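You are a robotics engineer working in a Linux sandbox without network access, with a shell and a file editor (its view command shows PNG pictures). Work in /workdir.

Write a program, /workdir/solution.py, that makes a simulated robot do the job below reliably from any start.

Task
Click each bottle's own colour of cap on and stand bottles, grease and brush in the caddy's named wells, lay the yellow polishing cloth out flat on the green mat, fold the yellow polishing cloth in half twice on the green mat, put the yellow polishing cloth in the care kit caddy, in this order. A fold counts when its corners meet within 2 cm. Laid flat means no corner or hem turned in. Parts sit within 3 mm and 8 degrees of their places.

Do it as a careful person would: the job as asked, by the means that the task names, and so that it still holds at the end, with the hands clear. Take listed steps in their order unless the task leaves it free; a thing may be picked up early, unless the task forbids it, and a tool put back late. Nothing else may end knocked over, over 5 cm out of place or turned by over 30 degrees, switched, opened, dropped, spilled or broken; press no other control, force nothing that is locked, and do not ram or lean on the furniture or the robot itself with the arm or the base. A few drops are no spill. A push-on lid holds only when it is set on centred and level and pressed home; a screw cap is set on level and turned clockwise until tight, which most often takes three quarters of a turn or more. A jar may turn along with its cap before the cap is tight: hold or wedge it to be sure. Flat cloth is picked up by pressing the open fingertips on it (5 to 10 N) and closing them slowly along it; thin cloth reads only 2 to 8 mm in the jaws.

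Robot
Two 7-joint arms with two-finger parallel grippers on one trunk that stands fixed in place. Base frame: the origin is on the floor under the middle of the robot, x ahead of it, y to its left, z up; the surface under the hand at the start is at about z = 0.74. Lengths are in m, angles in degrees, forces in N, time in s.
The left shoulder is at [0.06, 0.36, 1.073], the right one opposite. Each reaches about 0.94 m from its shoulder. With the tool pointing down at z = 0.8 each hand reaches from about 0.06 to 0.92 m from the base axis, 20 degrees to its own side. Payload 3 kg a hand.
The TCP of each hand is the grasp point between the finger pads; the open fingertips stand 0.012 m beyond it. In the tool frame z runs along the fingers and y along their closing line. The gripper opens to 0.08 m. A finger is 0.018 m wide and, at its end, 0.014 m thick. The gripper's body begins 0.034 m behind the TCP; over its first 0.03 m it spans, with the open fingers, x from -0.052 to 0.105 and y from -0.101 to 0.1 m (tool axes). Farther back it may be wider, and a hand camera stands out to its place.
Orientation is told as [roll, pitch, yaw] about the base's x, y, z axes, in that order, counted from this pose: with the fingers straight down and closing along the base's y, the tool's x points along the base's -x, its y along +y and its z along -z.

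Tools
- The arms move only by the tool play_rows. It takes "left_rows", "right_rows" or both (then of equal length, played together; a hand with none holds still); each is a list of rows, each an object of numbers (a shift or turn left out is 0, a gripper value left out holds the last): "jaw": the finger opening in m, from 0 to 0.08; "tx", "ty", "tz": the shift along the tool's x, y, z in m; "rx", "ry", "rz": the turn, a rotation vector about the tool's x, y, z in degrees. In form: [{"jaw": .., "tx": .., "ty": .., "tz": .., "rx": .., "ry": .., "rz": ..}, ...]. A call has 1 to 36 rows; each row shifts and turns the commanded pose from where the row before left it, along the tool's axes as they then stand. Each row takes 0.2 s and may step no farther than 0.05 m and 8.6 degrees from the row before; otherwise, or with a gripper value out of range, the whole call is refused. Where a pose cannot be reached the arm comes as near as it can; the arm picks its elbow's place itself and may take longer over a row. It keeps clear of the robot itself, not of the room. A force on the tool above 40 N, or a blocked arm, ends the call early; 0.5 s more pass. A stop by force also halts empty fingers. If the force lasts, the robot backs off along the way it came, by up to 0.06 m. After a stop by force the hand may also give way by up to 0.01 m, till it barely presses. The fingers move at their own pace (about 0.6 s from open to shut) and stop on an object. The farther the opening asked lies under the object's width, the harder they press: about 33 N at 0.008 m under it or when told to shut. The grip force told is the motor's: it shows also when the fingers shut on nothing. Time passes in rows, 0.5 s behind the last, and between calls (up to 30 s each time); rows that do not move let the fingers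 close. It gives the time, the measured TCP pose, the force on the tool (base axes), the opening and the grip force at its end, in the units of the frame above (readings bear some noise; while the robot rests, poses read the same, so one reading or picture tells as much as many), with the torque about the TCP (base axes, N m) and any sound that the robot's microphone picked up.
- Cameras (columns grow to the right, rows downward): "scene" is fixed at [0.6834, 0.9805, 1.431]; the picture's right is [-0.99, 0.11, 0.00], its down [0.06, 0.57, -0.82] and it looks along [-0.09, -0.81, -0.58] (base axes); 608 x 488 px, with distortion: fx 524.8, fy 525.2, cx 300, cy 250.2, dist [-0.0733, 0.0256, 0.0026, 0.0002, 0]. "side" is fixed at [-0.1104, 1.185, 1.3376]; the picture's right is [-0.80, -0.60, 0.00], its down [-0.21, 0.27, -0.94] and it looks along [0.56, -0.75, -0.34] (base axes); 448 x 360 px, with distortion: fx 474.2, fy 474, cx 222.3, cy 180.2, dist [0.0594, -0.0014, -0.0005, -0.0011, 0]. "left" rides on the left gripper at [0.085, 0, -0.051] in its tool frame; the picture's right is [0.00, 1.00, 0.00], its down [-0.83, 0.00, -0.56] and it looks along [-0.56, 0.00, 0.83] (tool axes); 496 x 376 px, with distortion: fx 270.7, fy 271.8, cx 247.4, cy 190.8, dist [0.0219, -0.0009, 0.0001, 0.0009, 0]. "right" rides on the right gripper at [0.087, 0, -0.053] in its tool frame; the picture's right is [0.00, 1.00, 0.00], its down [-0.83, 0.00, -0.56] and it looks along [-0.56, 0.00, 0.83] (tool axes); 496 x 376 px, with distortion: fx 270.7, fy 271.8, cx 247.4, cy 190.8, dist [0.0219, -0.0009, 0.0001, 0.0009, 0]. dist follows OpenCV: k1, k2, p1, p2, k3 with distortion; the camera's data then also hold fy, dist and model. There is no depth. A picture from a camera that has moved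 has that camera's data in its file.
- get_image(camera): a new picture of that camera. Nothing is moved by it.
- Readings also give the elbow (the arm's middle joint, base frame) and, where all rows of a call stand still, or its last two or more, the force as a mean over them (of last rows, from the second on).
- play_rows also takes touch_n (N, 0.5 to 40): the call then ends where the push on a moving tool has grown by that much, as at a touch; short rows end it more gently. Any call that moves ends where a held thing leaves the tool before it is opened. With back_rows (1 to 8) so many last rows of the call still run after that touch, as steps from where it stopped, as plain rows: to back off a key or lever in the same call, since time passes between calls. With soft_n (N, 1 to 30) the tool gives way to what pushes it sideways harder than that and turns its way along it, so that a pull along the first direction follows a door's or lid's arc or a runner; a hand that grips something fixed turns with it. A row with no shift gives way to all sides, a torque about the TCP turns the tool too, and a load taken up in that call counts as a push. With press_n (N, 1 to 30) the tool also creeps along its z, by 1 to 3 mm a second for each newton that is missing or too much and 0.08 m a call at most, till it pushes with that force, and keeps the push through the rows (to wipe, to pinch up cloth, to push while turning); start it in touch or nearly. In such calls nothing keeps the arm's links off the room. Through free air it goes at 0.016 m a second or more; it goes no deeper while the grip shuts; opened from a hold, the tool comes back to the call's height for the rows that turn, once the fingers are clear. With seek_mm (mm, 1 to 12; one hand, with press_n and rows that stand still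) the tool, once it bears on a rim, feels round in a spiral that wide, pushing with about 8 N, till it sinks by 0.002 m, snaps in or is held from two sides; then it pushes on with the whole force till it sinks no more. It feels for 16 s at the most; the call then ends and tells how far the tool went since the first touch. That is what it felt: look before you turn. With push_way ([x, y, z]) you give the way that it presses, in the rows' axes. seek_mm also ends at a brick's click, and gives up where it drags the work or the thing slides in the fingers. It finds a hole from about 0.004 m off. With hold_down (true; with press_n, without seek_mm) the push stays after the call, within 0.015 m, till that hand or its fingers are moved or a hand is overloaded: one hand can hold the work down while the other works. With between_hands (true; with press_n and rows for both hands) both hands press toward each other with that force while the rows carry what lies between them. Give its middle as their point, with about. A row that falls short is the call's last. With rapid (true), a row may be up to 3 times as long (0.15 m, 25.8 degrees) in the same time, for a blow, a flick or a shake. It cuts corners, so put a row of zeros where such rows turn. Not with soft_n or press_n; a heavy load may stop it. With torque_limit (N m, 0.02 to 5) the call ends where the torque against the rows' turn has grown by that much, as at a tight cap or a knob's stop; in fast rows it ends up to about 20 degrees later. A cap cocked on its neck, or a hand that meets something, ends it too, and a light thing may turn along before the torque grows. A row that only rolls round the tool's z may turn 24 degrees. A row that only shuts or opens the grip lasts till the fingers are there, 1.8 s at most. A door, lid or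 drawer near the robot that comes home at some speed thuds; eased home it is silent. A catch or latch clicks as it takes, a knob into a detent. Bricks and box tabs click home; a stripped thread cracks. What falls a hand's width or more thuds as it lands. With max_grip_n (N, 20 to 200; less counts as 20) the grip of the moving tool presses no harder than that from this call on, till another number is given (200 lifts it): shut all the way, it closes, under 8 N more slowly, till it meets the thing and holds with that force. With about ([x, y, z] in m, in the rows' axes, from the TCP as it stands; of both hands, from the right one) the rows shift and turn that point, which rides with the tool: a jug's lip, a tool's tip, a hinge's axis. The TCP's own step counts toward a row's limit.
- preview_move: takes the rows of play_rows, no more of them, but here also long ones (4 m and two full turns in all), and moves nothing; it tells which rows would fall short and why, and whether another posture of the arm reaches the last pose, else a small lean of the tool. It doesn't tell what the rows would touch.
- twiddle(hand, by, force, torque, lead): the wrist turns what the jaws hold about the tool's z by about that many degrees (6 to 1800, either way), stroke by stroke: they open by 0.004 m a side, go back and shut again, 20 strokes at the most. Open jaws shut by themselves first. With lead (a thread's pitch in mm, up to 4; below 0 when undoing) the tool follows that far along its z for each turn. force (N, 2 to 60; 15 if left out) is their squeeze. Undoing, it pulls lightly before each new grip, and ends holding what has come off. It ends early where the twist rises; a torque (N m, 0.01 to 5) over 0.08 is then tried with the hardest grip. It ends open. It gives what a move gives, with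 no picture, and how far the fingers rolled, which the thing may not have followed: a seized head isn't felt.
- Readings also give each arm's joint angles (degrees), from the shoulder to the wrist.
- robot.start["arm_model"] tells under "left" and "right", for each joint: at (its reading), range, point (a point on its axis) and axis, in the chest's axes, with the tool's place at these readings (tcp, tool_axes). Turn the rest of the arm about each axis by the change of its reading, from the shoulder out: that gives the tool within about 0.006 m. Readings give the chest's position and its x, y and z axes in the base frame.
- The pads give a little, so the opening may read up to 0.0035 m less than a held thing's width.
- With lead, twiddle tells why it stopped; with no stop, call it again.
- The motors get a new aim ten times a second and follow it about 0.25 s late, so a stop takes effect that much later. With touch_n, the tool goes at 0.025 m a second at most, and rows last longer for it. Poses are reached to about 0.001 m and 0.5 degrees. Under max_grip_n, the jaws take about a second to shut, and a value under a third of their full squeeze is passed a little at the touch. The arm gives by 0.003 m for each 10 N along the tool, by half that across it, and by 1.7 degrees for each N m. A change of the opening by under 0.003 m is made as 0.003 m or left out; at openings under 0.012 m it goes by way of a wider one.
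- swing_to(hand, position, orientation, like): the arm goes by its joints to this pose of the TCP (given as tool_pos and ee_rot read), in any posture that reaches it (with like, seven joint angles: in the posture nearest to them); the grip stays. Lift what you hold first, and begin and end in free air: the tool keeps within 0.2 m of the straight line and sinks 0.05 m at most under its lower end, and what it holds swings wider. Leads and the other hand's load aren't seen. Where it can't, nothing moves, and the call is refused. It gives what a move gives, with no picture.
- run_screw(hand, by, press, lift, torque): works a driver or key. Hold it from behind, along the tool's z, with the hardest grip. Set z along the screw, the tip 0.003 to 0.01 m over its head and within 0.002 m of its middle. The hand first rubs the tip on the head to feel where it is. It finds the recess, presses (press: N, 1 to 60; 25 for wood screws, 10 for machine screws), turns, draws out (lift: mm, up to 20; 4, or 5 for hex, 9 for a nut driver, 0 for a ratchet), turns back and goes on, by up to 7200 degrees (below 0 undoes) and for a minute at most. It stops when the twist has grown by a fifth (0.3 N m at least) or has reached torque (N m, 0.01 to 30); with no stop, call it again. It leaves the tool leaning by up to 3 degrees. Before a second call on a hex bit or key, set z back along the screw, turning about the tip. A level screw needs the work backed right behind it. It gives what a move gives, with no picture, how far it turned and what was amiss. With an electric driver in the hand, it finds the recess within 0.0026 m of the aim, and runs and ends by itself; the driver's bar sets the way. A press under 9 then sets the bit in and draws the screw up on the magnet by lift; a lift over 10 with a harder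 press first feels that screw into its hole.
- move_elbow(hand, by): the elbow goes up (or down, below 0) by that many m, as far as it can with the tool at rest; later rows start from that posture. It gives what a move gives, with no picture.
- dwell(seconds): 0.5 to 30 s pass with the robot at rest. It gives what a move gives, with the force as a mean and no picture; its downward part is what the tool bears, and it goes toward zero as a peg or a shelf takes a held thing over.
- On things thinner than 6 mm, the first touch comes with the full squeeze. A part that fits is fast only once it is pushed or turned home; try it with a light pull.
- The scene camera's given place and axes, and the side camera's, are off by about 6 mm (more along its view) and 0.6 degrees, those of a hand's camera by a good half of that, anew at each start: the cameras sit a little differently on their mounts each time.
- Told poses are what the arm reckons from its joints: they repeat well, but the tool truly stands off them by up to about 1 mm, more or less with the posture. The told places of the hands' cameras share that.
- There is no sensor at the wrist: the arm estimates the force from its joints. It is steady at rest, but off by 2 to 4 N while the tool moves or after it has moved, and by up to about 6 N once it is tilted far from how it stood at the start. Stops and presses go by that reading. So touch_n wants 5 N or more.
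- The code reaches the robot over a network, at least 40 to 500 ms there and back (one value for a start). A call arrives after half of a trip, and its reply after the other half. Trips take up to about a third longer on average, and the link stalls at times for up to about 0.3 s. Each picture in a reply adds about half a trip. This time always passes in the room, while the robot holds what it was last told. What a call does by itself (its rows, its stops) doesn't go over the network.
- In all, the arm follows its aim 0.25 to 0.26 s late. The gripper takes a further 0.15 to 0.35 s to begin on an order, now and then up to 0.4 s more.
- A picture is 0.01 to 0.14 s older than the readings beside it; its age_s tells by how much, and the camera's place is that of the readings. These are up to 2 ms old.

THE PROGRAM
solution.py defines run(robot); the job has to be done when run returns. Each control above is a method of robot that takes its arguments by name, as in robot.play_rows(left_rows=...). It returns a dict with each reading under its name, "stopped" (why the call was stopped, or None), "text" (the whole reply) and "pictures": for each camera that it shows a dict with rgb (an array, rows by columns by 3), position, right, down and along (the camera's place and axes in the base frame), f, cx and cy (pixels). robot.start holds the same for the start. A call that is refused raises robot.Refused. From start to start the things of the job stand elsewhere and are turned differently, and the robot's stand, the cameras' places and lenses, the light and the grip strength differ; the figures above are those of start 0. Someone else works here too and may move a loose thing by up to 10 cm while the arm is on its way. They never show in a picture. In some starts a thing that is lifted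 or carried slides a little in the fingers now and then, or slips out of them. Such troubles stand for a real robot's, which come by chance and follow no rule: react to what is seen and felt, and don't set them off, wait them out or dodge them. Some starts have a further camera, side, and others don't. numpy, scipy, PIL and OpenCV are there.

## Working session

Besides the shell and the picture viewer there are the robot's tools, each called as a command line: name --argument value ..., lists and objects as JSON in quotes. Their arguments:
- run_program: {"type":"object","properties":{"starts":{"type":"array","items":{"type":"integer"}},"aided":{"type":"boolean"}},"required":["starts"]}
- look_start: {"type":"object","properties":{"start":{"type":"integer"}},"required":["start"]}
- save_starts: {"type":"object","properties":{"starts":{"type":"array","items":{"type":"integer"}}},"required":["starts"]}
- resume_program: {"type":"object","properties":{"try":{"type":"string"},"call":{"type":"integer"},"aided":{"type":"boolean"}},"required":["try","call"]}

Start 0 reads:
t: 0.0
left_tool_pos: [0.4539, 0.2533, 1.0609]
left_ee_rot: [0.0, 0.0, 0.0]
left_force: [0.0, 0.0, 0.0]
left_ft_torque: [0.0, 0.0, 0.0]
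left_width: 0.08
left_grip_force: 0.0
left_joint angles: [6.2, -24.0, 8.5, 144.8, 4.0, 59.0, 11.9]
left_elbow: [0.0049, 0.354, 1.3952]
right_tool_pos: [0.586, -0.1771, 1.0859]
right_ee_rot: [0.0, 0.0, 0.0]
right_force: [0.0, 0.0, 0.0]
right_ft_torque: [0.0, 0.0, 0.0]
right_width: 0.08
right_grip_force: 0.1
right_joint angles: [15.0, 1.0, 4.2, 115.1, 0.0, 63.9, 19.3]
right_elbow: [0.143, -0.331, 1.3879]
chest position: [0.0, -0.0, 1.0732]
chest axes: [[1.0, 0.0, 0.0], [0.0, 1.0, 0.0], [0.0, 0.0, 1.0]]
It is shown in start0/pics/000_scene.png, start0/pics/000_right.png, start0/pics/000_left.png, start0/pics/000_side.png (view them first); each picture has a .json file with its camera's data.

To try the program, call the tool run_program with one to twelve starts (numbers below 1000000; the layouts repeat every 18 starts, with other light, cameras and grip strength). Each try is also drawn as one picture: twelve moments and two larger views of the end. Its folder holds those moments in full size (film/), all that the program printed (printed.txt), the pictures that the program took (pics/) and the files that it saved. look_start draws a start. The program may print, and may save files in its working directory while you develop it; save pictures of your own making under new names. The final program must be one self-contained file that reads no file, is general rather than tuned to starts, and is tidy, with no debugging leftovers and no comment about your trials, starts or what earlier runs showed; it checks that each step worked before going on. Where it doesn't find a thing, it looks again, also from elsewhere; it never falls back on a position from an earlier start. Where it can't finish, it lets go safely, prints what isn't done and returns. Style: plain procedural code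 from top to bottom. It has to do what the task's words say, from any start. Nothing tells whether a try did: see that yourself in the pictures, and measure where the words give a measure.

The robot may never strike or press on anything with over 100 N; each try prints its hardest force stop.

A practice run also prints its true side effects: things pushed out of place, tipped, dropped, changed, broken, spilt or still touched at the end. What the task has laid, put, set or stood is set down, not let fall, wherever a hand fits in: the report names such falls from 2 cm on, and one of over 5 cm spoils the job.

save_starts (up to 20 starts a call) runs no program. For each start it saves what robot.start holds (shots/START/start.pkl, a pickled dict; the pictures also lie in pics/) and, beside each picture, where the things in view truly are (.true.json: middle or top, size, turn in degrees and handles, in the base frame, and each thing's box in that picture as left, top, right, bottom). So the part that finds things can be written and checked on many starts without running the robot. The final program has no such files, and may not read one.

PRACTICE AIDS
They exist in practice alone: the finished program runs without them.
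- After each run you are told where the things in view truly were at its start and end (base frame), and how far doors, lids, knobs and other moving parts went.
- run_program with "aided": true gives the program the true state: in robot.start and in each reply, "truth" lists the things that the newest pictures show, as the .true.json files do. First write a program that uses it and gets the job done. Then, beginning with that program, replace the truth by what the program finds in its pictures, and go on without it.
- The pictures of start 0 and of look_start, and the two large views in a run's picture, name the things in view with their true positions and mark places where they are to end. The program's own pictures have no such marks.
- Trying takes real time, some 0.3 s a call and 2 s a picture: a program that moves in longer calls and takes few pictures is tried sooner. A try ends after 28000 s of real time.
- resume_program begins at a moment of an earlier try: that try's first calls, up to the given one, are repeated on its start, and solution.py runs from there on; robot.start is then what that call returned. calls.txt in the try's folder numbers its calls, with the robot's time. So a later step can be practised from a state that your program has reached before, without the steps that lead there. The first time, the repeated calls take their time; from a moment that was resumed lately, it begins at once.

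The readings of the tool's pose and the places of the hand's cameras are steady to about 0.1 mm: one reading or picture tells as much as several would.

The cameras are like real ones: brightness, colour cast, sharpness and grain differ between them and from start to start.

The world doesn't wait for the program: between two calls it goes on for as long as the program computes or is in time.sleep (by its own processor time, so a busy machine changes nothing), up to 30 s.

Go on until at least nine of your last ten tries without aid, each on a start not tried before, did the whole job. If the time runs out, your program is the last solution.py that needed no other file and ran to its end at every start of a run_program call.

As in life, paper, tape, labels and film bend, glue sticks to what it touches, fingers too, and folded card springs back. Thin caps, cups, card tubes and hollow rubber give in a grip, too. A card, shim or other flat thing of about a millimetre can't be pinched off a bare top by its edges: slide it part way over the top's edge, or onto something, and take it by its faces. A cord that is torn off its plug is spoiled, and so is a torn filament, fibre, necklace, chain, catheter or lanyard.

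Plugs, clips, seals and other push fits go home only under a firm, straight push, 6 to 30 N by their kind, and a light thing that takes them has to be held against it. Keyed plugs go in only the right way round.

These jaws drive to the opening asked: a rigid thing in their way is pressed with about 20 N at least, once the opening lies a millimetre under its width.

```bash
cd /workdir; ls -laR . | head -50; cat start0/pics/*.json; nproc; python3 -V; free -g
```

```text
.:
total 16
drwxr-xr-x  4 agent agent 4096 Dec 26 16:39 .
drwxr-xr-x 22 root  root  4096 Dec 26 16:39 ..
drwxr-xr-x  2 agent agent 4096 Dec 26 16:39 pics
drwxr-xr-x  3 agent agent 4096 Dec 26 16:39 start0

./pics:
total 8
drwxr-xr-x 2 agent agent 4096 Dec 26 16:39 .
drwxr-xr-x 4 agent agent 4096 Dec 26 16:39 ..

./start0:
total 12
drwxr-xr-x 3 agent agent 4096 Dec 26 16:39 .
drwxr-xr-x 4 agent agent 4096 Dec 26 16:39 ..
drwxr-xr-x 2 agent agent 4096 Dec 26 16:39 pics

./start0/pics:
total 1232
drwxr-xr-x 2 agent agent   4096 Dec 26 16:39 .
drwxr-xr-x 3 agent agent   4096 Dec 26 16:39 ..
-rw-r--r-- 1 agent agent    273 Jan  1  1970 000_left.json
-rw-r--r-- 1 agent agent 308618 Jan  1  1970 000_left.png
-rw-r--r-- 1 agent agent    274 Jan  1  1970 000_right.json
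-rw-r--r-- 1 agent agent 247272 Jan  1  1970 000_right.png
-rw-r--r-- 1 agent agent    275 Jan  1  1970 000_scene.json
-rw-r--r-- 1 agent agent 449275 Jan  1  1970 000_scene.png
-rw-r--r-- 1 agent agent    279 Jan  1  1970 000_side.json
-rw-r--r-- 1 agent agent 221884 Jan  1  1970 000_side.png
{"position": [0.3686, 0.2538, 1.1114], "right": [-0.0004, 1.0, 0.001], "down": [0.8265, -0.0002, 0.5631], "along": [0.5631, 0.0012, -0.8265], "f": 270.7, "cx": 247.4, "cy": 190.8, "fy": 271.8, "dist": [0.0219, -0.0009, 0.0001, 0.0009, 0], "model": "radial", "age_s": 0.053}{"position": [0.4994, -0.1766, 1.1397], "right": [0.0003, 1.0, 0.0016], "down": [0.8271, -0.0012, 0.5621], "along": [0.5621, 0.0012, -0.8271], "f": 270.7, "cx": 247.4, "cy": 190.8, "fy": 271.8, "dist": [0.0219, -0.0009, 0.0001, 0.0009, 0], "model": "radial", "age_s": 0.037}{"position": [0.6834, 0.9805, 1.431], "right": [-0.9939, 0.1106, 0.0], "down": [0.0636, 0.5721, -0.8177], "along": [-0.0904, -0.8127, -0.5757], "f": 524.8, "cx": 300.0, "cy": 250.2, "fy": 525.2, "dist": [-0.0733, 0.0256, 0.0026, 0.0002, 0], "model": "radial", "age_s": 0.036}{"position": [-0.1104, 1.185, 1.3376], "right": [-0.7998, -0.6002, 0.0], "down": [-0.2058, 0.2742, -0.9394], "along": [0.5638, -0.7514, -0.3429], "f": 474.2, "cx": 222.3, "cy": 180.2, "fy": 474.0, "dist": [0.0594, -0.0014, -0.0005, -0.0011, 0], "model": "radial", "age_s": 0.049}2
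Python 3.13.15
               total        used        free      shared  buff/cache   available
Mem:               3           0           3           0           0           3
Swap:              0           0           0
```

View /workdir/start0/pics/000_scene.png

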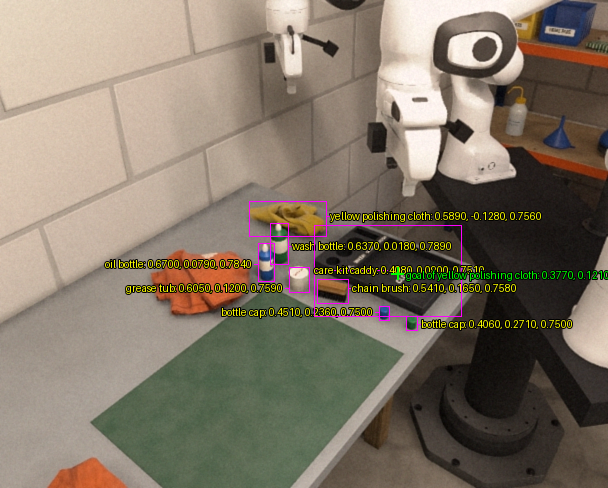

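View /workdir/start0/pics/000_right.png

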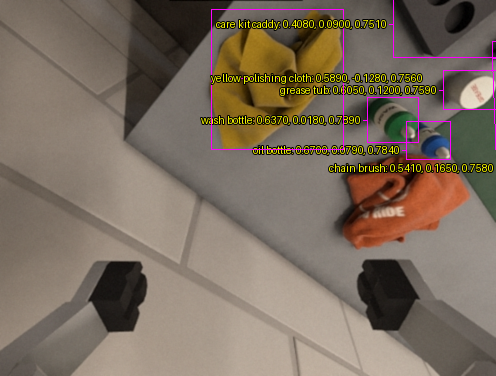

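View /workdir/start0/pics/000_left.png

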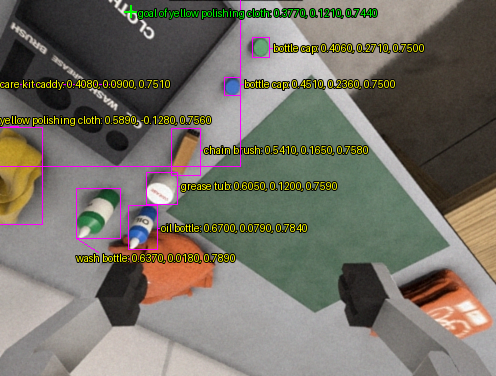

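View /workdir/start0/pics/000_side.png

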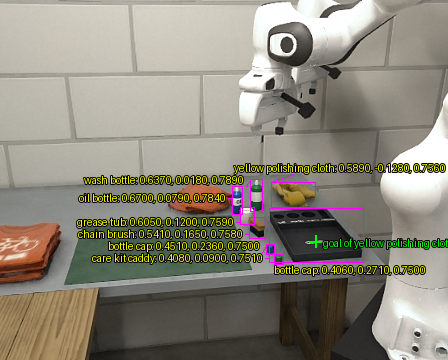

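save_starts --starts '[0,1,2,3,4,5,6,7,8,9,10,11,12,13,14,15,16,17]'

```text
shots/0: start.pkl, pics/000_scene.true.json, pics/000_right.true.json, pics/000_left.true.json, pics/000_side.true.json
shots/1: start.pkl, pics/000_scene.true.json, pics/000_right.true.json, pics/000_left.true.json, pics/000_side.true.json
shots/2: start.pkl, pics/000_scene.true.json, pics/000_right.true.json, pics/000_left.true.json, pics/000_side.true.json
shots/3: start.pkl, pics/000_scene.true.json, pics/000_right.true.json, pics/000_left.true.json, pics/000_side.true.json
shots/4: start.pkl, pics/000_scene.true.json, pics/000_right.true.json, pics/000_left.true.json, pics/000_side.true.json
shots/5: start.pkl, pics/000_scene.true.json, pics/000_right.true.json, pics/000_left.true.json, pics/000_side.true.json
shots/6: start.pkl, pics/000_scene.true.json, pics/000_right.true.json, pics/000_left.true.json, pics/000_side.true.json
shots/7: start.pkl, pics/000_scene.true.json, pics/000_right.true.json, pics/000_left.true.json, pics/000_side.true.json
shots/8: start.pkl, pics/000_scene.true.json, pics/000_right.true.json, pics/000_left.true.json, pics/000_side.true.json
shots/9: start.pkl, pics/000_scene.true.json, pics/000_right.true.json, pics/000_left.true.json, pics/000_side.true.json
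shots/10: start.pkl, pics/000_scene.true.json, pics/000_right.true.json, pics/000_left.true.json, pics/000_side.true.json
shots/11: start.pkl, pics/000_scene.true.json, pics/000_right.true.json, pics/000_left.true.json, pics/000_side.true.json
shots/12: start.pkl, pics/000_scene.true.json, pics/000_right.true.json, pics/000_left.true.json, pics/000_side.true.json
shots/13: start.pkl, pics/000_scene.true.json, pics/000_right.true.json, pics/000_left.true.json, pics/000_side.true.json
shots/14: start.pkl, pics/000_scene.true.json, pics/000_right.true.json, pics/000_left.true.json, pics/000_side.true.json
shots/15: start.pkl, pics/000_scene.true.json, pics/000_right.true.json, pics/000_left.true.json, pics/000_side.true.json
shots/16: start.pkl, pics/000_scene.true.json, pics/000_right.true.json, pics/000_left.true.json, pics/000_side.true.json
shots/17: start.pkl, pics/000_scene.true.json, pics/000_right.true.json, pics/000_left.true.json, pics/000_side.true.json
```

```bash
cd /workdir; ls -R shots/0; python3 -c "
import pickle,json
s=pickle.load(open('shots/0/start.pkl','rb'))
for k,v in s.items():
    if k=='pictures':
        for c,p in v.items(): print(c,{a:(b if a!='rgb' else b.shape) for a,b in p.items()})
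    else: print(k,':',v)
"; python3 -m json.tool shots/0/pics/000_scene.true.json | tr -d ' \n'; pip list 2>/dev/null
```

```text
shots/0:
pics
start.pkl

shots/0/pics:
000_left.json
000_left.png
000_left.true.json
000_right.json
000_right.png
000_right.true.json
000_scene.json
000_scene.png
000_scene.true.json
000_side.json
000_side.png
000_side.true.json
stopped : None
text : t: 0.0
left_tool_pos: [0.4539, 0.2533, 1.0609]
left_ee_rot: [0.0, 0.0, 0.0]
left_force: [0.0, 0.0, 0.0]
left_ft_torque: [0.0, 0.0, 0.0]
left_width: 0.08
left_grip_force: 0.0
left_joint angles: [6.2, -24.0, 8.5, 144.8, 4.0, 59.0, 11.9]
left_elbow: [0.0049, 0.354, 1.3952]
right_tool_pos: [0.586, -0.1771, 1.0859]
right_ee_rot: [0.0, 0.0, 0.0]
right_force: [0.0, 0.0, 0.0]
right_ft_torque: [0.0, 0.0, 0.0]
right_width: 0.08
right_grip_force: 0.1
right_joint angles: [15.0, 1.0, 4.2, 115.1, 0.0, 63.9, 19.3]
right_elbow: [0.143, -0.331, 1.3879]
chest position: [0.0, -0.0, 1.0732]
chest axes: [[1.0, 0.0, 0.0], [0.0, 1.0, 0.0], [0.0, 0.0, 1.0]]
t : 0.0
left_tool_pos : [0.4539, 0.2533, 1.0609]
left_ee_rot : [0.0, 0.0, 0.0]
left_force : [0.0, 0.0, 0.0]
left_ft_torque : [0.0, 0.0, 0.0]
left_width : 0.08
left_grip_force : 0.0
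left_joint angles : [6.2, -24.0, 8.5, 144.8, 4.0, 59.0, 11.9]
left_elbow : [0.0049, 0.354, 1.3952]
right_tool_pos : [0.586, -0.1771, 1.0859]
right_ee_rot : [0.0, 0.0, 0.0]
right_force : [0.0, 0.0, 0.0]
right_ft_torque : [0.0, 0.0, 0.0]
right_width : 0.08
right_grip_force : 0.1
right_joint angles : [15.0, 1.0, 4.2, 115.1, 0.0, 63.9, 19.3]
right_elbow : [0.143, -0.331, 1.3879]
chest position : [0.0, -0.0, 1.0732]
chest axes : [[1.0, 0.0, 0.0], [0.0, 1.0, 0.0], [0.0, 0.0, 1.0]]
scene {'position': array([0.6834, 0.9805, 1.431 ]), 'right': array([-0.9939,  0.1106,  0.    ]), 'down': array([ 0.0636,  0.5721, -0.8177]), 'along': array([-0.0904, -0.8127, -0.5757]), 'f': 524.8, 'cx': 300.0, 'cy': 250.2, 'fy': 525.2, 'dist': array([-0.0733,  0.0256,  0.0026,  0.0002,  0.    ]), 'model': 'radial', 'age_s': 0.036, 'rgb': (488, 608, 3)}
right {'position': array([ 0.4994, -0.1766,  1.1397]), 'right': array([3.0e-04, 1.0e+00, 1.6e-03]), 'down': array([ 0.8271, -0.0012,  0.5621]), 'along': array([ 0.5621,  0.0012, -0.8271]), 'f': 270.7, 'cx': 247.4, 'cy': 190.8, 'fy': 271.8, 'dist': array([ 0.0219, -0.0009,  0.0001,  0.0009,  0.    ]), 'model': 'radial', 'age_s': 0.037, 'rgb': (376, 496, 3)}
left {'position': array([0.3686, 0.2538, 1.1114]), 'right': array([-4.e-04,  1.e+00,  1.e-03]), 'down': array([ 8.265e-01, -2.000e-04,  5.631e-01]), 'along': array([ 0.5631,  0.0012, -0.8265]), 'f': 270.7, 'cx': 247.4, 'cy': 190.8, 'fy': 271.8, 'dist': array([ 0.0219, -0.0009,  0.0001,  0.0009,  0.    ]), 'model': 'radial', 'age_s': 0.053, 'rgb': (376, 496, 3)}
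side {'position': array([-0.1104,  1.185 ,  1.3376]), 'right': array([-0.7998, -0.6002,  0.    ]), 'down': array([-0.2058,  0.2742, -0.9394]), 'along': array([ 0.5638, -0.7514, -0.3429]), 'f': 474.2, 'cx': 222.3, 'cy': 180.2, 'fy': 474.0, 'dist': array([ 0.0594, -0.0014, -0.0005, -0.0011,  0.    ]), 'model': 'radial', 'age_s': 0.049, 'rgb': (360, 448, 3)}
arm_model : {'left': {'at': [6.21, -24.0, 8.47, 144.77, 4.0, 59.02, 11.92], 'range': [[-164.0, 164.0], [-99.0, 99.0], [-164.0, 164.0], [6.0, 174.0], [-164.0, 164.0], [-33.0, 179.0], [-209.0, 119.0]], 'point': [[0.06, 0.36, 0.0], [0.06, 0.36, 0.0], [-0.0678, 0.3739, 0.2887], [0.005, 0.3538, 0.3219], [0.3675, 0.2715, 0.195], [0.3675, 0.2715, 0.195], [0.4537, 0.2534, 0.0881]], 'axis': [[0.0, 0.0, -1.0], [0.1082, 0.9941, 0.0], [0.4043, -0.044, -0.9136], [0.2407, 0.9687, 0.0599], [-0.8393, 0.1768, 0.5142], [0.2061, 0.9785, 0.0001], [-0.0007, 0.0001, 1.0]], 'slides': [False, False, False, False, False, False, False], 'tcp': [0.4538, 0.2534, -0.0119], 'tool_axes': [[-1.0, -0.0004, -0.0006], [-0.0004, 1.0, -0.0001], [0.0007, -0.0001, -1.0]]}, 'right': {'at': [15.0, 0.97, 4.22, 115.11, -0.05, 63.94, 19.26], 'range': [[-164.0, 164.0], [-99.0, 99.0], [-164.0, 164.0], [6.0, 174.0], [-164.0, 164.0], [-33.0, 179.0], [-209.0, 119.0]], 'point': [[0.06, -0.36, 0.0], [0.06, -0.36, 0.0], [0.0652, -0.3586, 0.316], [0.1431, -0.3315, 0.3146], [0.503, -0.2059, 0.2199], [0.503, -0.2059, 0.2199], [0.586, -0.1768, 0.1129]], 'axis': [[0.0, 0.0, 1.0], [-0.2588, 0.9659, 0.0], [0.0164, 0.0044, 0.9999], [-0.3292, 0.9443, 0.0012], [0.848, 0.2962, -0.4395], [-0.3295, 0.9441, 0.0005], [-0.0004, 0.0004, -1.0]], 'slides': [False, False, False, False, False, False, False], 'tcp': [0.5859, -0.1768, 0.0129], 'tool_axes': [[-1.0, 0.0003, 0.0004], [0.0003, 1.0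, 0.0004], [-0.0004, 0.0004, -1.0]]}}
{"time_s":0.0,"things":[{"name":"oilbottle","centre":[0.67,0.079,0.784],"size":[0.029,0.029,0.088],"yaw":-101.0,"tilt":0,"foot_top_z":[0.74,0.828],"box":[258,243,274,281]},{"name":"washbottle","centre":[0.637,0.018,0.789],"size":[0.035,0.035,0.098],"yaw":-35.0,"tilt":0,"foot_top_z":[0.74,0.838],"box":[270,223,288,264]},{"name":"greasetub","centre":[0.605,0.12,0.759],"size":[0.04,0.04,0.038],"yaw":-133.0,"tilt":0,"foot_top_z":[0.74,0.778],"box":[289,267,309,292]},{"name":"chainbrush","centre":[0.541,0.165,0.758],"size":[0.02,0.06,0.036],"yaw":-118.0,"tilt":0,"foot_top_z":[0.74,0.776],"box":[317,279,348,303]},{"name":"bottlecap","centre":[0.451,0.236,0.75],"size":[0.019,0.019,0.02],"yaw":122.0,"tilt":0,"foot_top_z":[0.74,0.76],"box":[379,306,389,320]},{"name":"bottlecap","centre":[0.406,0.271,0.75],"size":[0.019,0.019,0.02],"yaw":111.0,"tilt":0,"foot_top_z":[0.74,0.76],"box":[406,316,417,330]},{"name":"yellowpolishingcloth","centre":[0.589,-0.128,0.756],"corners":[[0.513,-0.096,0.741],[0.606,-0.228,0.746],[0.7,-0.217,0.741],[0.56,-0.057,0.753]],"top_z":0.791,"own_corners":[[0.588,-0.158,0.741],[0.513,-0.096,0.741],[0.575,-0.187,0.772],[0.7,-0.217,0.741]],"lies_open":0.27,"box":[249,201,326,236]},{"name":"greenmat","top":[0.709,0.38,0.742],"size":[0.325,0.44],"yaw":135.0},{"name":"carekitcaddy","top":[0.377,0.121,0.744],"size":[0.17,0.17],"yaw":-135.0},{"name":"carekitcaddy","centre":[0.408,0.09,0.751],"size":[0.18,0.268,0.022],"yaw":-135.0,"tilt":0,"foot_top_z":[0.74,0.762],"box":[314,225,461,316]}]}
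```

```bash
cd /workdir; python3 -c "
import pickle,json,glob
for i in range(18):
    s=pickle.load(open(f'shots/{i}/start.pkl','rb'))
    print('=====',i,list(s['pictures']),s['left_tool_pos'],s['left_ee_rot'],s['right_tool_pos'],s['right_ee_rot'],s['chest position'], 'scene',s['pictures']['scene']['position'],s['pictures']['scene']['along'])
    seen={}
    for f in glob.glob(f'shots/{i}/pics/*.true.json'):
        for t in json.load(open(f))['things']:
            t.pop('box',None)
            seen[json.dumps(t)]=t
    for t in sorted(seen.values(),key=lambda t:t['name']):
        if 'cloth' in t['name']: print('  ',t['name'],t['centre'],t['top_z'],t['lies_open'],t['own_corners'])
        else: print('  ',t['name'],t.get('centre',t.get('top')),t['size'],t['yaw'])
"
```

```text
===== 0 ['scene', 'right', 'left', 'side'] [0.4539, 0.2533, 1.0609] [0.0, 0.0, 0.0] [0.586, -0.1771, 1.0859] [0.0, 0.0, 0.0] [0.0, -0.0, 1.0732] scene [0.6834 0.9805 1.431 ] [-0.0904 -0.8127 -0.5757]
   bottle cap [0.451, 0.236, 0.75] [0.019, 0.019, 0.02] 122.0
   bottle cap [0.406, 0.271, 0.75] [0.019, 0.019, 0.02] 111.0
   care kit caddy [0.377, 0.121, 0.744] [0.17, 0.17] -135.0
   care kit caddy [0.408, 0.09, 0.751] [0.18, 0.268, 0.022] -135.0
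   chain brush [0.541, 0.165, 0.758] [0.02, 0.06, 0.036] -118.0
   grease tub [0.605, 0.12, 0.759] [0.04, 0.04, 0.038] -133.0
   green mat [0.709, 0.38, 0.742] [0.325, 0.44] 135.0
   oil bottle [0.67, 0.079, 0.784] [0.029, 0.029, 0.088] -101.0
   wash bottle [0.637, 0.018, 0.789] [0.035, 0.035, 0.098] -35.0
   yellow polishing cloth [0.589, -0.128, 0.756] 0.791 0.27 [[0.588, -0.158, 0.741], [0.513, -0.096, 0.741], [0.575, -0.187, 0.772], [0.7, -0.217, 0.741]]
===== 1 ['scene', 'right', 'left', 'side'] [0.5483, 0.376, 1.0417] [0.0, 0.0, 0.0] [0.5911, -0.1632, 1.0063] [0.0, 0.0, -0.1] [0.0, -0.0, 1.0728] scene [0.2125 0.8537 1.4581] [ 0.3412 -0.7187 -0.6059]
   bottle cap [0.408, 0.288, 0.75] [0.019, 0.019, 0.02] -146.0
   bottle cap [0.438, 0.323, 0.75] [0.019, 0.019, 0.02] 42.0
   care kit caddy [0.377, 0.121, 0.744] [0.17, 0.17] -135.0
   care kit caddy [0.408, 0.09, 0.751] [0.18, 0.268, 0.022] -135.0
   chain brush [0.477, 0.229, 0.758] [0.02, 0.06, 0.036] -60.0
   grease tub [0.544, 0.149, 0.759] [0.04, 0.04, 0.038] -122.0
   green mat [0.709, 0.38, 0.742] [0.325, 0.44] 135.0
   oil bottle [0.608, 0.11, 0.784] [0.029, 0.029, 0.088] -133.0Traceback (most recent call last):
  File "<string>", line 13, in <module>
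    else: print('  ',t['name'],t.get('centre',t.get('top')),t['size'],t['yaw'])
                                                            ~^^^^^^^^
KeyError: 'size'
```

```bash
cd /workdir; mkdir -p v; python3 -c "
from PIL import Image
for k in range(3):
    W=Image.new('RGB',(608*3,488*2))
    for j in range(6):
        W.paste(Image.open(f'shots/{k*6+j}/pics/000_scene.png'),(608*(j%3),488*(j//3)))
    W.save(f'v/scenes{k}.png')
"
```

```text
(no output)
```

```bash
cd /workdir; python3 -c "
import pickle,json,glob
for i in range(18):
    s=pickle.load(open(f'shots/{i}/start.pkl','rb'))
    print('=====',i,len(s['pictures']),s['left_tool_pos'],s['right_tool_pos'],s['chest position'][2], 'scene',s['pictures']['scene']['position'])
    seen={}
    for f in glob.glob(f'shots/{i}/pics/*.true.json'):
        for t in json.load(open(f))['things']:
            t.pop('box',None)
            seen[json.dumps(t)]=t
    o=[]
    for t in sorted(seen.values(),key=lambda t:t['name']):
        if 'cloth' in t['name']: o.append(('cloth',t['centre'],t['top_z'],t['lies_open']))
        elif 'size' not in t: o.append(t)
        else: o.append((t['name'][:6],t.get('centre',t.get('top')),t['size'] if i<3 or 'mat' in t['name'] or 'caddy' in t['name'] else '',t['yaw']))
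    print(str(o).replace(' ','').replace('\'',''))
"
```

```text
===== 0 4 [0.4539, 0.2533, 1.0609] [0.586, -0.1771, 1.0859] 1.0732 scene [0.6834 0.9805 1.431 ]
[(bottle,[0.451,0.236,0.75],[0.019,0.019,0.02],122.0),(bottle,[0.406,0.271,0.75],[0.019,0.019,0.02],111.0),(carek,[0.377,0.121,0.744],[0.17,0.17],-135.0),(carek,[0.408,0.09,0.751],[0.18,0.268,0.022],-135.0),(chain,[0.541,0.165,0.758],[0.02,0.06,0.036],-118.0),(grease,[0.605,0.12,0.759],[0.04,0.04,0.038],-133.0),(green,[0.709,0.38,0.742],[0.325,0.44],135.0),(oilbo,[0.67,0.079,0.784],[0.029,0.029,0.088],-101.0),(washb,[0.637,0.018,0.789],[0.035,0.035,0.098],-35.0),(cloth,[0.589,-0.128,0.756],0.791,0.27)]
===== 1 4 [0.5483, 0.376, 1.0417] [0.5911, -0.1632, 1.0063] 1.0728 scene [0.2125 0.8537 1.4581]
[(bottle,[0.408,0.288,0.75],[0.019,0.019,0.02],-146.0),(bottle,[0.438,0.323,0.75],[0.019,0.019,0.02],42.0),(carek,[0.377,0.121,0.744],[0.17,0.17],-135.0),(carek,[0.408,0.09,0.751],[0.18,0.268,0.022],-135.0),(chain,[0.477,0.229,0.758],[0.02,0.06,0.036],-60.0),(grease,[0.544,0.149,0.759],[0.04,0.04,0.038],-122.0),(green,[0.709,0.38,0.742],[0.325,0.44],135.0),(oilbo,[0.608,0.11,0.784],[0.029,0.029,0.088],-133.0),{name:oranget-shirt,centre:[0.799,0.089,0.762],corners:[[0.746,-0.008,0.75],[0.921,0.046,0.745],[0.865,0.18,0.755],[0.729,0.154,0.757]],top_z:0.805,own_corners:[[0.818,0.141,0.743],[0.8,0.082,0.742],[0.732,0.11,0.741],[0.911,0.039,0.741]],lies_open:0.22,neck:[0.792,0.032,0.742]},(washb,[0.654,0.0,0.789],[0.035,0.035,0.098],94.0),(cloth,[0.632,-0.114,0.755],0.794,0.28)]
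===== 2 4 [0.5693, 0.3821, 0.9793] [0.4081, -0.0471, 1.0532] 1.0729 scene [1.1057 0.8161 1.4168]
[(bottle,[0.453,0.256,0.75],[0.019,0.019,0.02],-6.0),(bottle,[0.428,0.301,0.75],[0.019,0.019,0.02],95.0),(carek,[0.377,0.121,0.744],[0.17,0.17],-135.0),(carek,[0.408,0.09,0.751],[0.18,0.268,0.022],-135.0),(chain,[0.521,0.214,0.758],[0.02,0.06,0.036],-149.0),(grease,[0.553,0.138,0.759],[0.04,0.04,0.038],-136.0),(green,[0.709,0.38,0.742],[0.325,0.44],135.0),(oilbo,[0.584,0.092,0.784],[0.029,0.029,0.088],117.0),{name:oranget-shirt,centre:[0.799,0.089,0.762],corners:[[0.746,-0.008,0.75],[0.921,0.046,0.745],[0.865,0.18,0.755],[0.729,0.154,0.757]],top_z:0.805,own_corners:[[0.818,0.141,0.743],[0.8,0.082,0.742],[0.732,0.11,0.741],[0.911,0.039,0.741]],lies_open:0.22,neck:[0.792,0.032,0.742]},(washb,[0.718,-0.047,0.789],[0.035,0.035,0.098],-63.0),(cloth,[0.664,-0.158,0.754],0.789,0.28)]
===== 3 4 [0.448, 0.2974, 1.0002] [0.5822, -0.1649, 0.9847] 1.0731 scene [0.7742 1.0166 1.3691]
[(bottle,[0.342,0.255,0.75],,-21.0),(bottle,[0.563,0.165,0.75],,30.0),(carek,[0.377,0.121,0.744],[0.17,0.17],-135.0),(carek,[0.408,0.09,0.751],[0.18,0.268,0.022],-135.0),(chain,[0.779,-0.045,0.758],,76.0),(grease,[0.587,0.103,0.759],,-133.0),(green,[0.709,0.38,0.742],[0.325,0.44],135.0),(oilbo,[0.531,0.209,0.784],,16.0),{name:oranget-shirt,centre:[0.799,0.089,0.762],corners:[[0.746,-0.008,0.75],[0.921,0.046,0.745],[0.865,0.18,0.755],[0.729,0.154,0.757]],top_z:0.805,own_corners:[[0.818,0.141,0.743],[0.8,0.082,0.742],[0.732,0.11,0.741],[0.911,0.039,0.741]],lies_open:0.22,neck:[0.792,0.032,0.742]},(washb,[0.45,0.25,0.789],,35.0),(cloth,[0.571,-0.099,0.755],0.793,0.29)]
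===== 4 4 [0.5827, 0.2165, 0.9796] [0.5678, -0.1828, 1.0199] 1.0731 scene [1.5933 0.6072 1.6922]
[(bottle,[0.602,0.113,0.75],,-6.0),(bottle,[0.472,0.238,0.75],,24.0),(carek,[0.448,0.05,0.744],[0.17,0.17],-135.0),(carek,[0.479,0.019,0.751],[0.18,0.268,0.022],-135.0),(chain,[0.55,0.169,0.758],,-133.0),(grease,[0.65,0.063,0.759],,-115.0),(green,[0.78,0.309,0.742],[0.325,0.44],135.0),(oilbo,[0.797,-0.101,0.784],,-41.0),{name:oranget-shirt,centre:[0.87,0.019,0.762],corners:[[0.817,-0.079,0.75],[0.991,-0.025,0.745],[0.935,0.109,0.755],[0.8,0.083,0.757]],top_z:0.805,own_corners:[[0.889,0.071,0.743],[0.871,0.012,0.742],[0.803,0.039,0.741],[0.982,-0.032,0.741]],lies_open:0.22,neck:[0.862,-0.038,0.742]},(washb,[0.719,0.009,0.789],,12.0),(cloth,[0.673,-0.162,0.756],0.794,0.27)]
===== 5 4 [0.4922, 0.1927, 0.99] [0.4965, -0.2048, 1.0256] 1.0728 scene [0.9956 0.7341 1.573 ]
[(bottle,[0.607,0.096,0.75],,-160.0),(bottle,[0.498,0.224,0.75],,-37.0),(carek,[0.448,0.05,0.744],[0.17,0.17],-135.0),(carek,[0.479,0.019,0.751],[0.18,0.268,0.022],-135.0),(chain,[0.538,0.155,0.758],,69.0),(grease,[0.67,0.052,0.759],,162.0),(green,[0.78,0.309,0.742],[0.325,0.44],135.0),(oilbo,[0.792,-0.112,0.784],,151.0),(washb,[0.719,-0.002,0.789],,-125.0),(cloth,[0.684,-0.206,0.755],0.789,0.26)]
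===== 6 4 [0.4888, 0.2275, 1.041] [0.5689, -0.2435, 1.0533] 1.0731 scene [0.6776 0.7739 1.6101]
[(bottle,[0.518,0.196,0.75],,-165.0),(bottle,[0.418,0.189,0.75],,37.0),(carek,[0.448,0.05,0.744],[0.17,0.17],-135.0),(carek,[0.479,0.019,0.751],[0.18,0.268,0.022],-135.0),(chain,[0.582,0.144,0.758],,-174.0),(grease,[0.636,0.086,0.759],,-133.0),(green,[0.78,0.309,0.742],[0.325,0.44],135.0),(oilbo,[0.664,0.022,0.784],,11.0),(washb,[0.75,-0.044,0.789],,21.0),(cloth,[0.642,-0.204,0.756],0.796,0.28)]
===== 7 4 [0.4899, 0.37, 0.9923] [0.5837, -0.1398, 1.0122] 1.0731 scene [0.7201 0.9919 1.4571]
[(bottle,[0.546,0.283,0.75],,-92.0),(bottle,[0.485,0.319,0.75],,-60.0),(carek,[0.413,0.156,0.744],[0.17,0.17],-135.0),(carek,[0.443,0.125,0.751],[0.18,0.268,0.022],-135.0),(chain,[0.506,0.232,0.758],,-135.0),(grease,[0.584,0.177,0.759],,-141.0),(green,[0.744,0.415,0.742],[0.325,0.44],135.0),(oilbo,[0.652,0.134,0.784],,133.0),{name:oranget-shirt,centre:[0.834,0.125,0.762],corners:[[0.782,0.028,0.75],[0.956,0.081,0.745],[0.9,0.215,0.755],[0.764,0.189,0.757]],top_z:0.805,own_corners:[[0.854,0.177,0.743],[0.836,0.118,0.742],[0.768,0.145,0.741],[0.947,0.074,0.741]],lies_open:0.22,neck:[0.827,0.068,0.742]},(washb,[0.695,0.043,0.789],,23.0),(cloth,[0.647,-0.129,0.755],0.787,0.3)]
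===== 8 4 [0.5766, 0.2737, 1.0047] [0.5237, -0.1499, 1.0878] 1.0728 scene [0.0658 0.9888 1.7336]
[(bottle,[0.506,0.215,0.75],,-51.0),(bottle,[0.685,-0.041,0.75],,-105.0),(carek,[0.413,0.085,0.744],[0.17,0.17],-135.0),(carek,[0.443,0.054,0.751],[0.18,0.268,0.022],-135.0),(chain,[0.538,0.159,0.758],,99.0),(grease,[0.595,0.087,0.759],,49.0),(green,[0.744,0.345,0.742],[0.325,0.44],135.0),(oilbo,[0.642,0.052,0.784],,-144.0),{name:oranget-shirt,centre:[0.834,0.054,0.762],corners:[[0.782,-0.043,0.75],[0.956,0.011,0.745],[0.9,0.145,0.755],[0.764,0.119,0.757]],top_z:0.805,own_corners:[[0.854,0.106,0.743],[0.836,0.047,0.742],[0.768,0.075,0.741],[0.947,0.004,0.741]],lies_open:0.22,neck:[0.827,-0.003,0.742]},(washb,[0.589,-0.037,0.789],,43.0),(cloth,[0.689,-0.172,0.754],0.796,0.23)]
===== 9 4 [0.4889, 0.284, 1.0311] [0.5877, -0.1397, 1.0842] 1.0729 scene [1.0636 0.8496 1.9259]
[(bottle,[0.429,0.244,0.75],,-125.0),(bottle,[0.448,0.289,0.75],,98.0),(carek,[0.413,0.085,0.744],[0.17,0.17],-135.0),(carek,[0.443,0.054,0.751],[0.18,0.268,0.022],-135.0),(chain,[0.502,0.206,0.758],,-125.0),(grease,[0.559,0.144,0.759],,-133.0),(green,[0.744,0.345,0.742],[0.325,0.44],135.0),(oilbo,[0.638,0.045,0.784],,-149.0),{name:oranget-shirt,centre:[0.834,0.054,0.762],corners:[[0.782,-0.043,0.75],[0.956,0.011,0.745],[0.9,0.145,0.755],[0.764,0.119,0.757]],top_z:0.805,own_corners:[[0.854,0.106,0.743],[0.836,0.047,0.742],[0.768,0.075,0.741],[0.947,0.004,0.741]],lies_open:0.22,neck:[0.827,-0.003,0.742]},(washb,[0.67,-0.01,0.789],,141.0),(cloth,[0.673,-0.14,0.756],0.798,0.27)]
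===== 10 4 [0.5622, 0.2491, 1.0004] [0.5819, -0.1977, 1.0676] 1.0731 scene [1.0353 0.8646 1.396 ]
[(bottle,[0.598,0.125,0.75],,86.0),(bottle,[0.5,0.235,0.75],,-71.0),(carek,[0.448,0.05,0.744],[0.17,0.17],-135.0),(carek,[0.479,0.019,0.751],[0.18,0.268,0.022],-135.0),(chain,[0.639,-0.057,0.758],,139.0),(grease,[0.537,0.142,0.759],,44.0),(green,[0.78,0.309,0.742],[0.325,0.44],135.0),(oilbo,[0.734,0.008,0.784],,-174.0),(washb,[0.757,-0.062,0.789],,-47.0),(cloth,[0.672,-0.214,0.757],0.792,0.3)]
===== 11 4 [0.5322, 0.4006, 1.0105] [0.5386, -0.127, 1.0151] 1.0731 scene [-0.0505  1.0612  1.6143]
[(bottle,[0.43,0.321,0.75],,114.0),(bottle,[0.51,0.227,0.75],,-150.0),(carek,[0.377,0.121,0.744],[0.17,0.17],-135.0),(carek,[0.408,0.09,0.751],[0.18,0.268,0.022],-135.0),(chain,[0.425,0.254,0.758],,-126.0),(grease,[0.55,0.141,0.759],,-150.0),(green,[0.709,0.38,0.742],[0.325,0.44],135.0),(oilbo,[0.704,-0.027,0.784],,-23.0),{name:oranget-shirt,centre:[0.799,0.089,0.762],corners:[[0.746,-0.008,0.75],[0.921,0.046,0.745],[0.865,0.18,0.755],[0.729,0.154,0.757]],top_z:0.805,own_corners:[[0.818,0.141,0.743],[0.8,0.082,0.742],[0.732,0.11,0.741],[0.911,0.039,0.741]],lies_open:0.22,neck:[0.792,0.032,0.742]},(washb,[0.605,0.097,0.789],,-91.0),(cloth,[0.63,-0.138,0.756],0.794,0.27)]
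===== 12 4 [0.5539, 0.3823, 1.0621] [0.5384, -0.1924, 1.0267] 1.0731 scene [1.3199 0.6275 1.375 ]
[(bottle,[0.463,0.269,0.75],,-4.0),(bottle,[0.506,0.243,0.75],,83.0),(carek,[0.413,0.085,0.744],[0.17,0.17],-135.0),(carek,[0.443,0.054,0.751],[0.18,0.268,0.022],-135.0),(chain,[0.485,0.186,0.758],,-128.0),(grease,[0.556,0.151,0.759],,-121.0),(green,[0.744,0.345,0.742],[0.325,0.44],135.0),(oilbo,[0.651,0.013,0.784],,159.0),(washb,[0.751,-0.056,0.789],,-61.0),(cloth,[0.653,-0.166,0.755],0.796,0.27)]
===== 13 4 [0.5739, -0.0319, 1.0417] [0.3879, -0.4485, 1.0481] 1.0729 scene [ 1.3519 -0.0643  1.3906]
[(bottle,[0.519,-0.046,0.75],,-172.0),(bottle,[0.519,-0.176,0.75],,72.0),(carek,[0.352,-0.131,0.744],[0.17,0.17],-180.0),(carek,[0.352,-0.175,0.751],[0.18,0.268,0.022],-180.0),(chain,[0.474,-0.086,0.758],,170.0),(grease,[0.489,-0.241,0.759],,-170.0),(green,[0.77,-0.182,0.742],[0.325,0.44],90.0),(oilbo,[0.501,-0.307,0.784],,-174.0),{name:oranget-shirt,centre:[0.628,-0.452,0.762],corners:[[0.522,-0.483,0.75],[0.684,-0.568,0.745],[0.739,-0.434,0.755],[0.625,-0.356,0.757]],top_z:0.805,own_corners:[[0.679,-0.428,0.743],[0.624,-0.458,0.742],[0.596,-0.39,0.741],[0.672,-0.567,0.741]],lies_open:0.22,neck:[0.583,-0.487,0.742]},(washb,[0.473,-0.364,0.789],,-130.0),(cloth,[0.362,-0.442,0.755],0.786,0.29)]
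===== 14 4 [0.6444, 0.2622, 1.0095] [0.5178, -0.2333, 1.0132] 1.0729 scene [1.2423 0.6937 1.4213]
[(bottle,[0.525,0.181,0.75],,134.0),(bottle,[0.487,0.212,0.75],,-76.0),(carek,[0.448,0.05,0.744],[0.17,0.17],-135.0),(carek,[0.479,0.019,0.751],[0.18,0.268,0.022],-135.0),(chain,[0.572,0.123,0.758],,-148.0),(grease,[0.651,0.05,0.759],,-123.0),(green,[0.78,0.309,0.742],[0.325,0.44],135.0),(oilbo,[0.715,0.007,0.784],,80.0),{name:oranget-shirt,centre:[0.87,0.019,0.762],corners:[[0.817,-0.079,0.75],[0.991,-0.025,0.745],[0.935,0.109,0.755],[0.8,0.083,0.757]],top_z:0.805,own_corners:[[0.889,0.071,0.743],[0.871,0.012,0.742],[0.803,0.039,0.741],[0.982,-0.032,0.741]],lies_open:0.22,neck:[0.862,-0.038,0.742]},(washb,[0.691,-0.056,0.789],,99.0),(cloth,[0.728,-0.231,0.755],0.786,0.28)]
===== 15 4 [0.5818, 0.3646, 1.0206] [0.6619, -0.1896, 1.0872] 1.0728 scene [ 0.3582 -0.5174  1.4828]
[(bottle,[0.452,0.286,0.75],,135.0),(bottle,[0.397,0.3,0.75],,-141.0),(carek,[0.377,0.121,0.744],[0.17,0.17],-135.0),(carek,[0.408,0.09,0.751],[0.18,0.268,0.022],-135.0),(chain,[0.53,0.18,0.758],,-37.0),(grease,[0.582,0.127,0.759],,175.0),(green,[0.709,0.38,0.742],[0.325,0.44],135.0),(oilbo,[0.653,0.024,0.784],,35.0),{name:oranget-shirt,centre:[0.799,0.089,0.762],corners:[[0.746,-0.008,0.75],[0.921,0.046,0.745],[0.865,0.18,0.755],[0.729,0.154,0.757]],top_z:0.805,own_corners:[[0.818,0.141,0.743],[0.8,0.082,0.742],[0.732,0.11,0.741],[0.911,0.039,0.741]],lies_open:0.22,neck:[0.792,0.032,0.742]},(washb,[0.618,0.067,0.789],,-144.0),(cloth,[0.607,-0.068,0.754],0.787,0.26)]
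===== 16 4 [0.5021, 0.3875, 1.0366] [0.5067, -0.1466, 1.0125] 1.0731 scene [0.9717 1.1989 1.6397]
[(bottle,[0.476,0.24,0.75],,32.0),(bottle,[0.556,0.2,0.75],,-88.0),(carek,[0.377,0.121,0.744],[0.17,0.17],-135.0),(carek,[0.408,0.09,0.751],[0.18,0.268,0.022],-135.0),(chain,[0.678,0.017,0.758],,-40.0),(grease,[0.424,0.278,0.759],,-166.0),(green,[0.709,0.38,0.742],[0.325,0.44],135.0),(oilbo,[0.609,0.075,0.784],,-149.0),(washb,[0.523,0.15,0.789],,133.0),(cloth,[0.63,-0.16,0.756],0.791,0.26)]
===== 17 4 [0.5784, 0.3496, 1.012] [0.6318, -0.1748, 1.0404] 1.0729 scene [1.4595 0.6603 1.7973]
[(bottle,[0.495,0.239,0.75],,-129.0),(bottle,[0.498,0.168,0.75],,-102.0),(carek,[0.448,0.05,0.744],[0.17,0.17],-135.0),(carek,[0.479,0.019,0.751],[0.18,0.268,0.022],-135.0),(chain,[0.574,0.129,0.758],,-144.0),(grease,[0.624,0.078,0.759],,-135.0),(green,[0.78,0.309,0.742],[0.325,0.44],135.0),(oilbo,[0.662,0.041,0.784],,-122.0),{name:oranget-shirt,centre:[0.87,0.019,0.762],corners:[[0.817,-0.079,0.75],[0.991,-0.025,0.745],[0.935,0.109,0.755],[0.8,0.083,0.757]],top_z:0.805,own_corners:[[0.889,0.071,0.743],[0.871,0.012,0.742],[0.803,0.039,0.741],[0.982,-0.032,0.741]],lies_open:0.22,neck:[0.862,-0.038,0.742]},(washb,[0.752,-0.035,0.789],,-109.0),(cloth,[0.703,-0.214,0.757],0.798,0.25)]
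```

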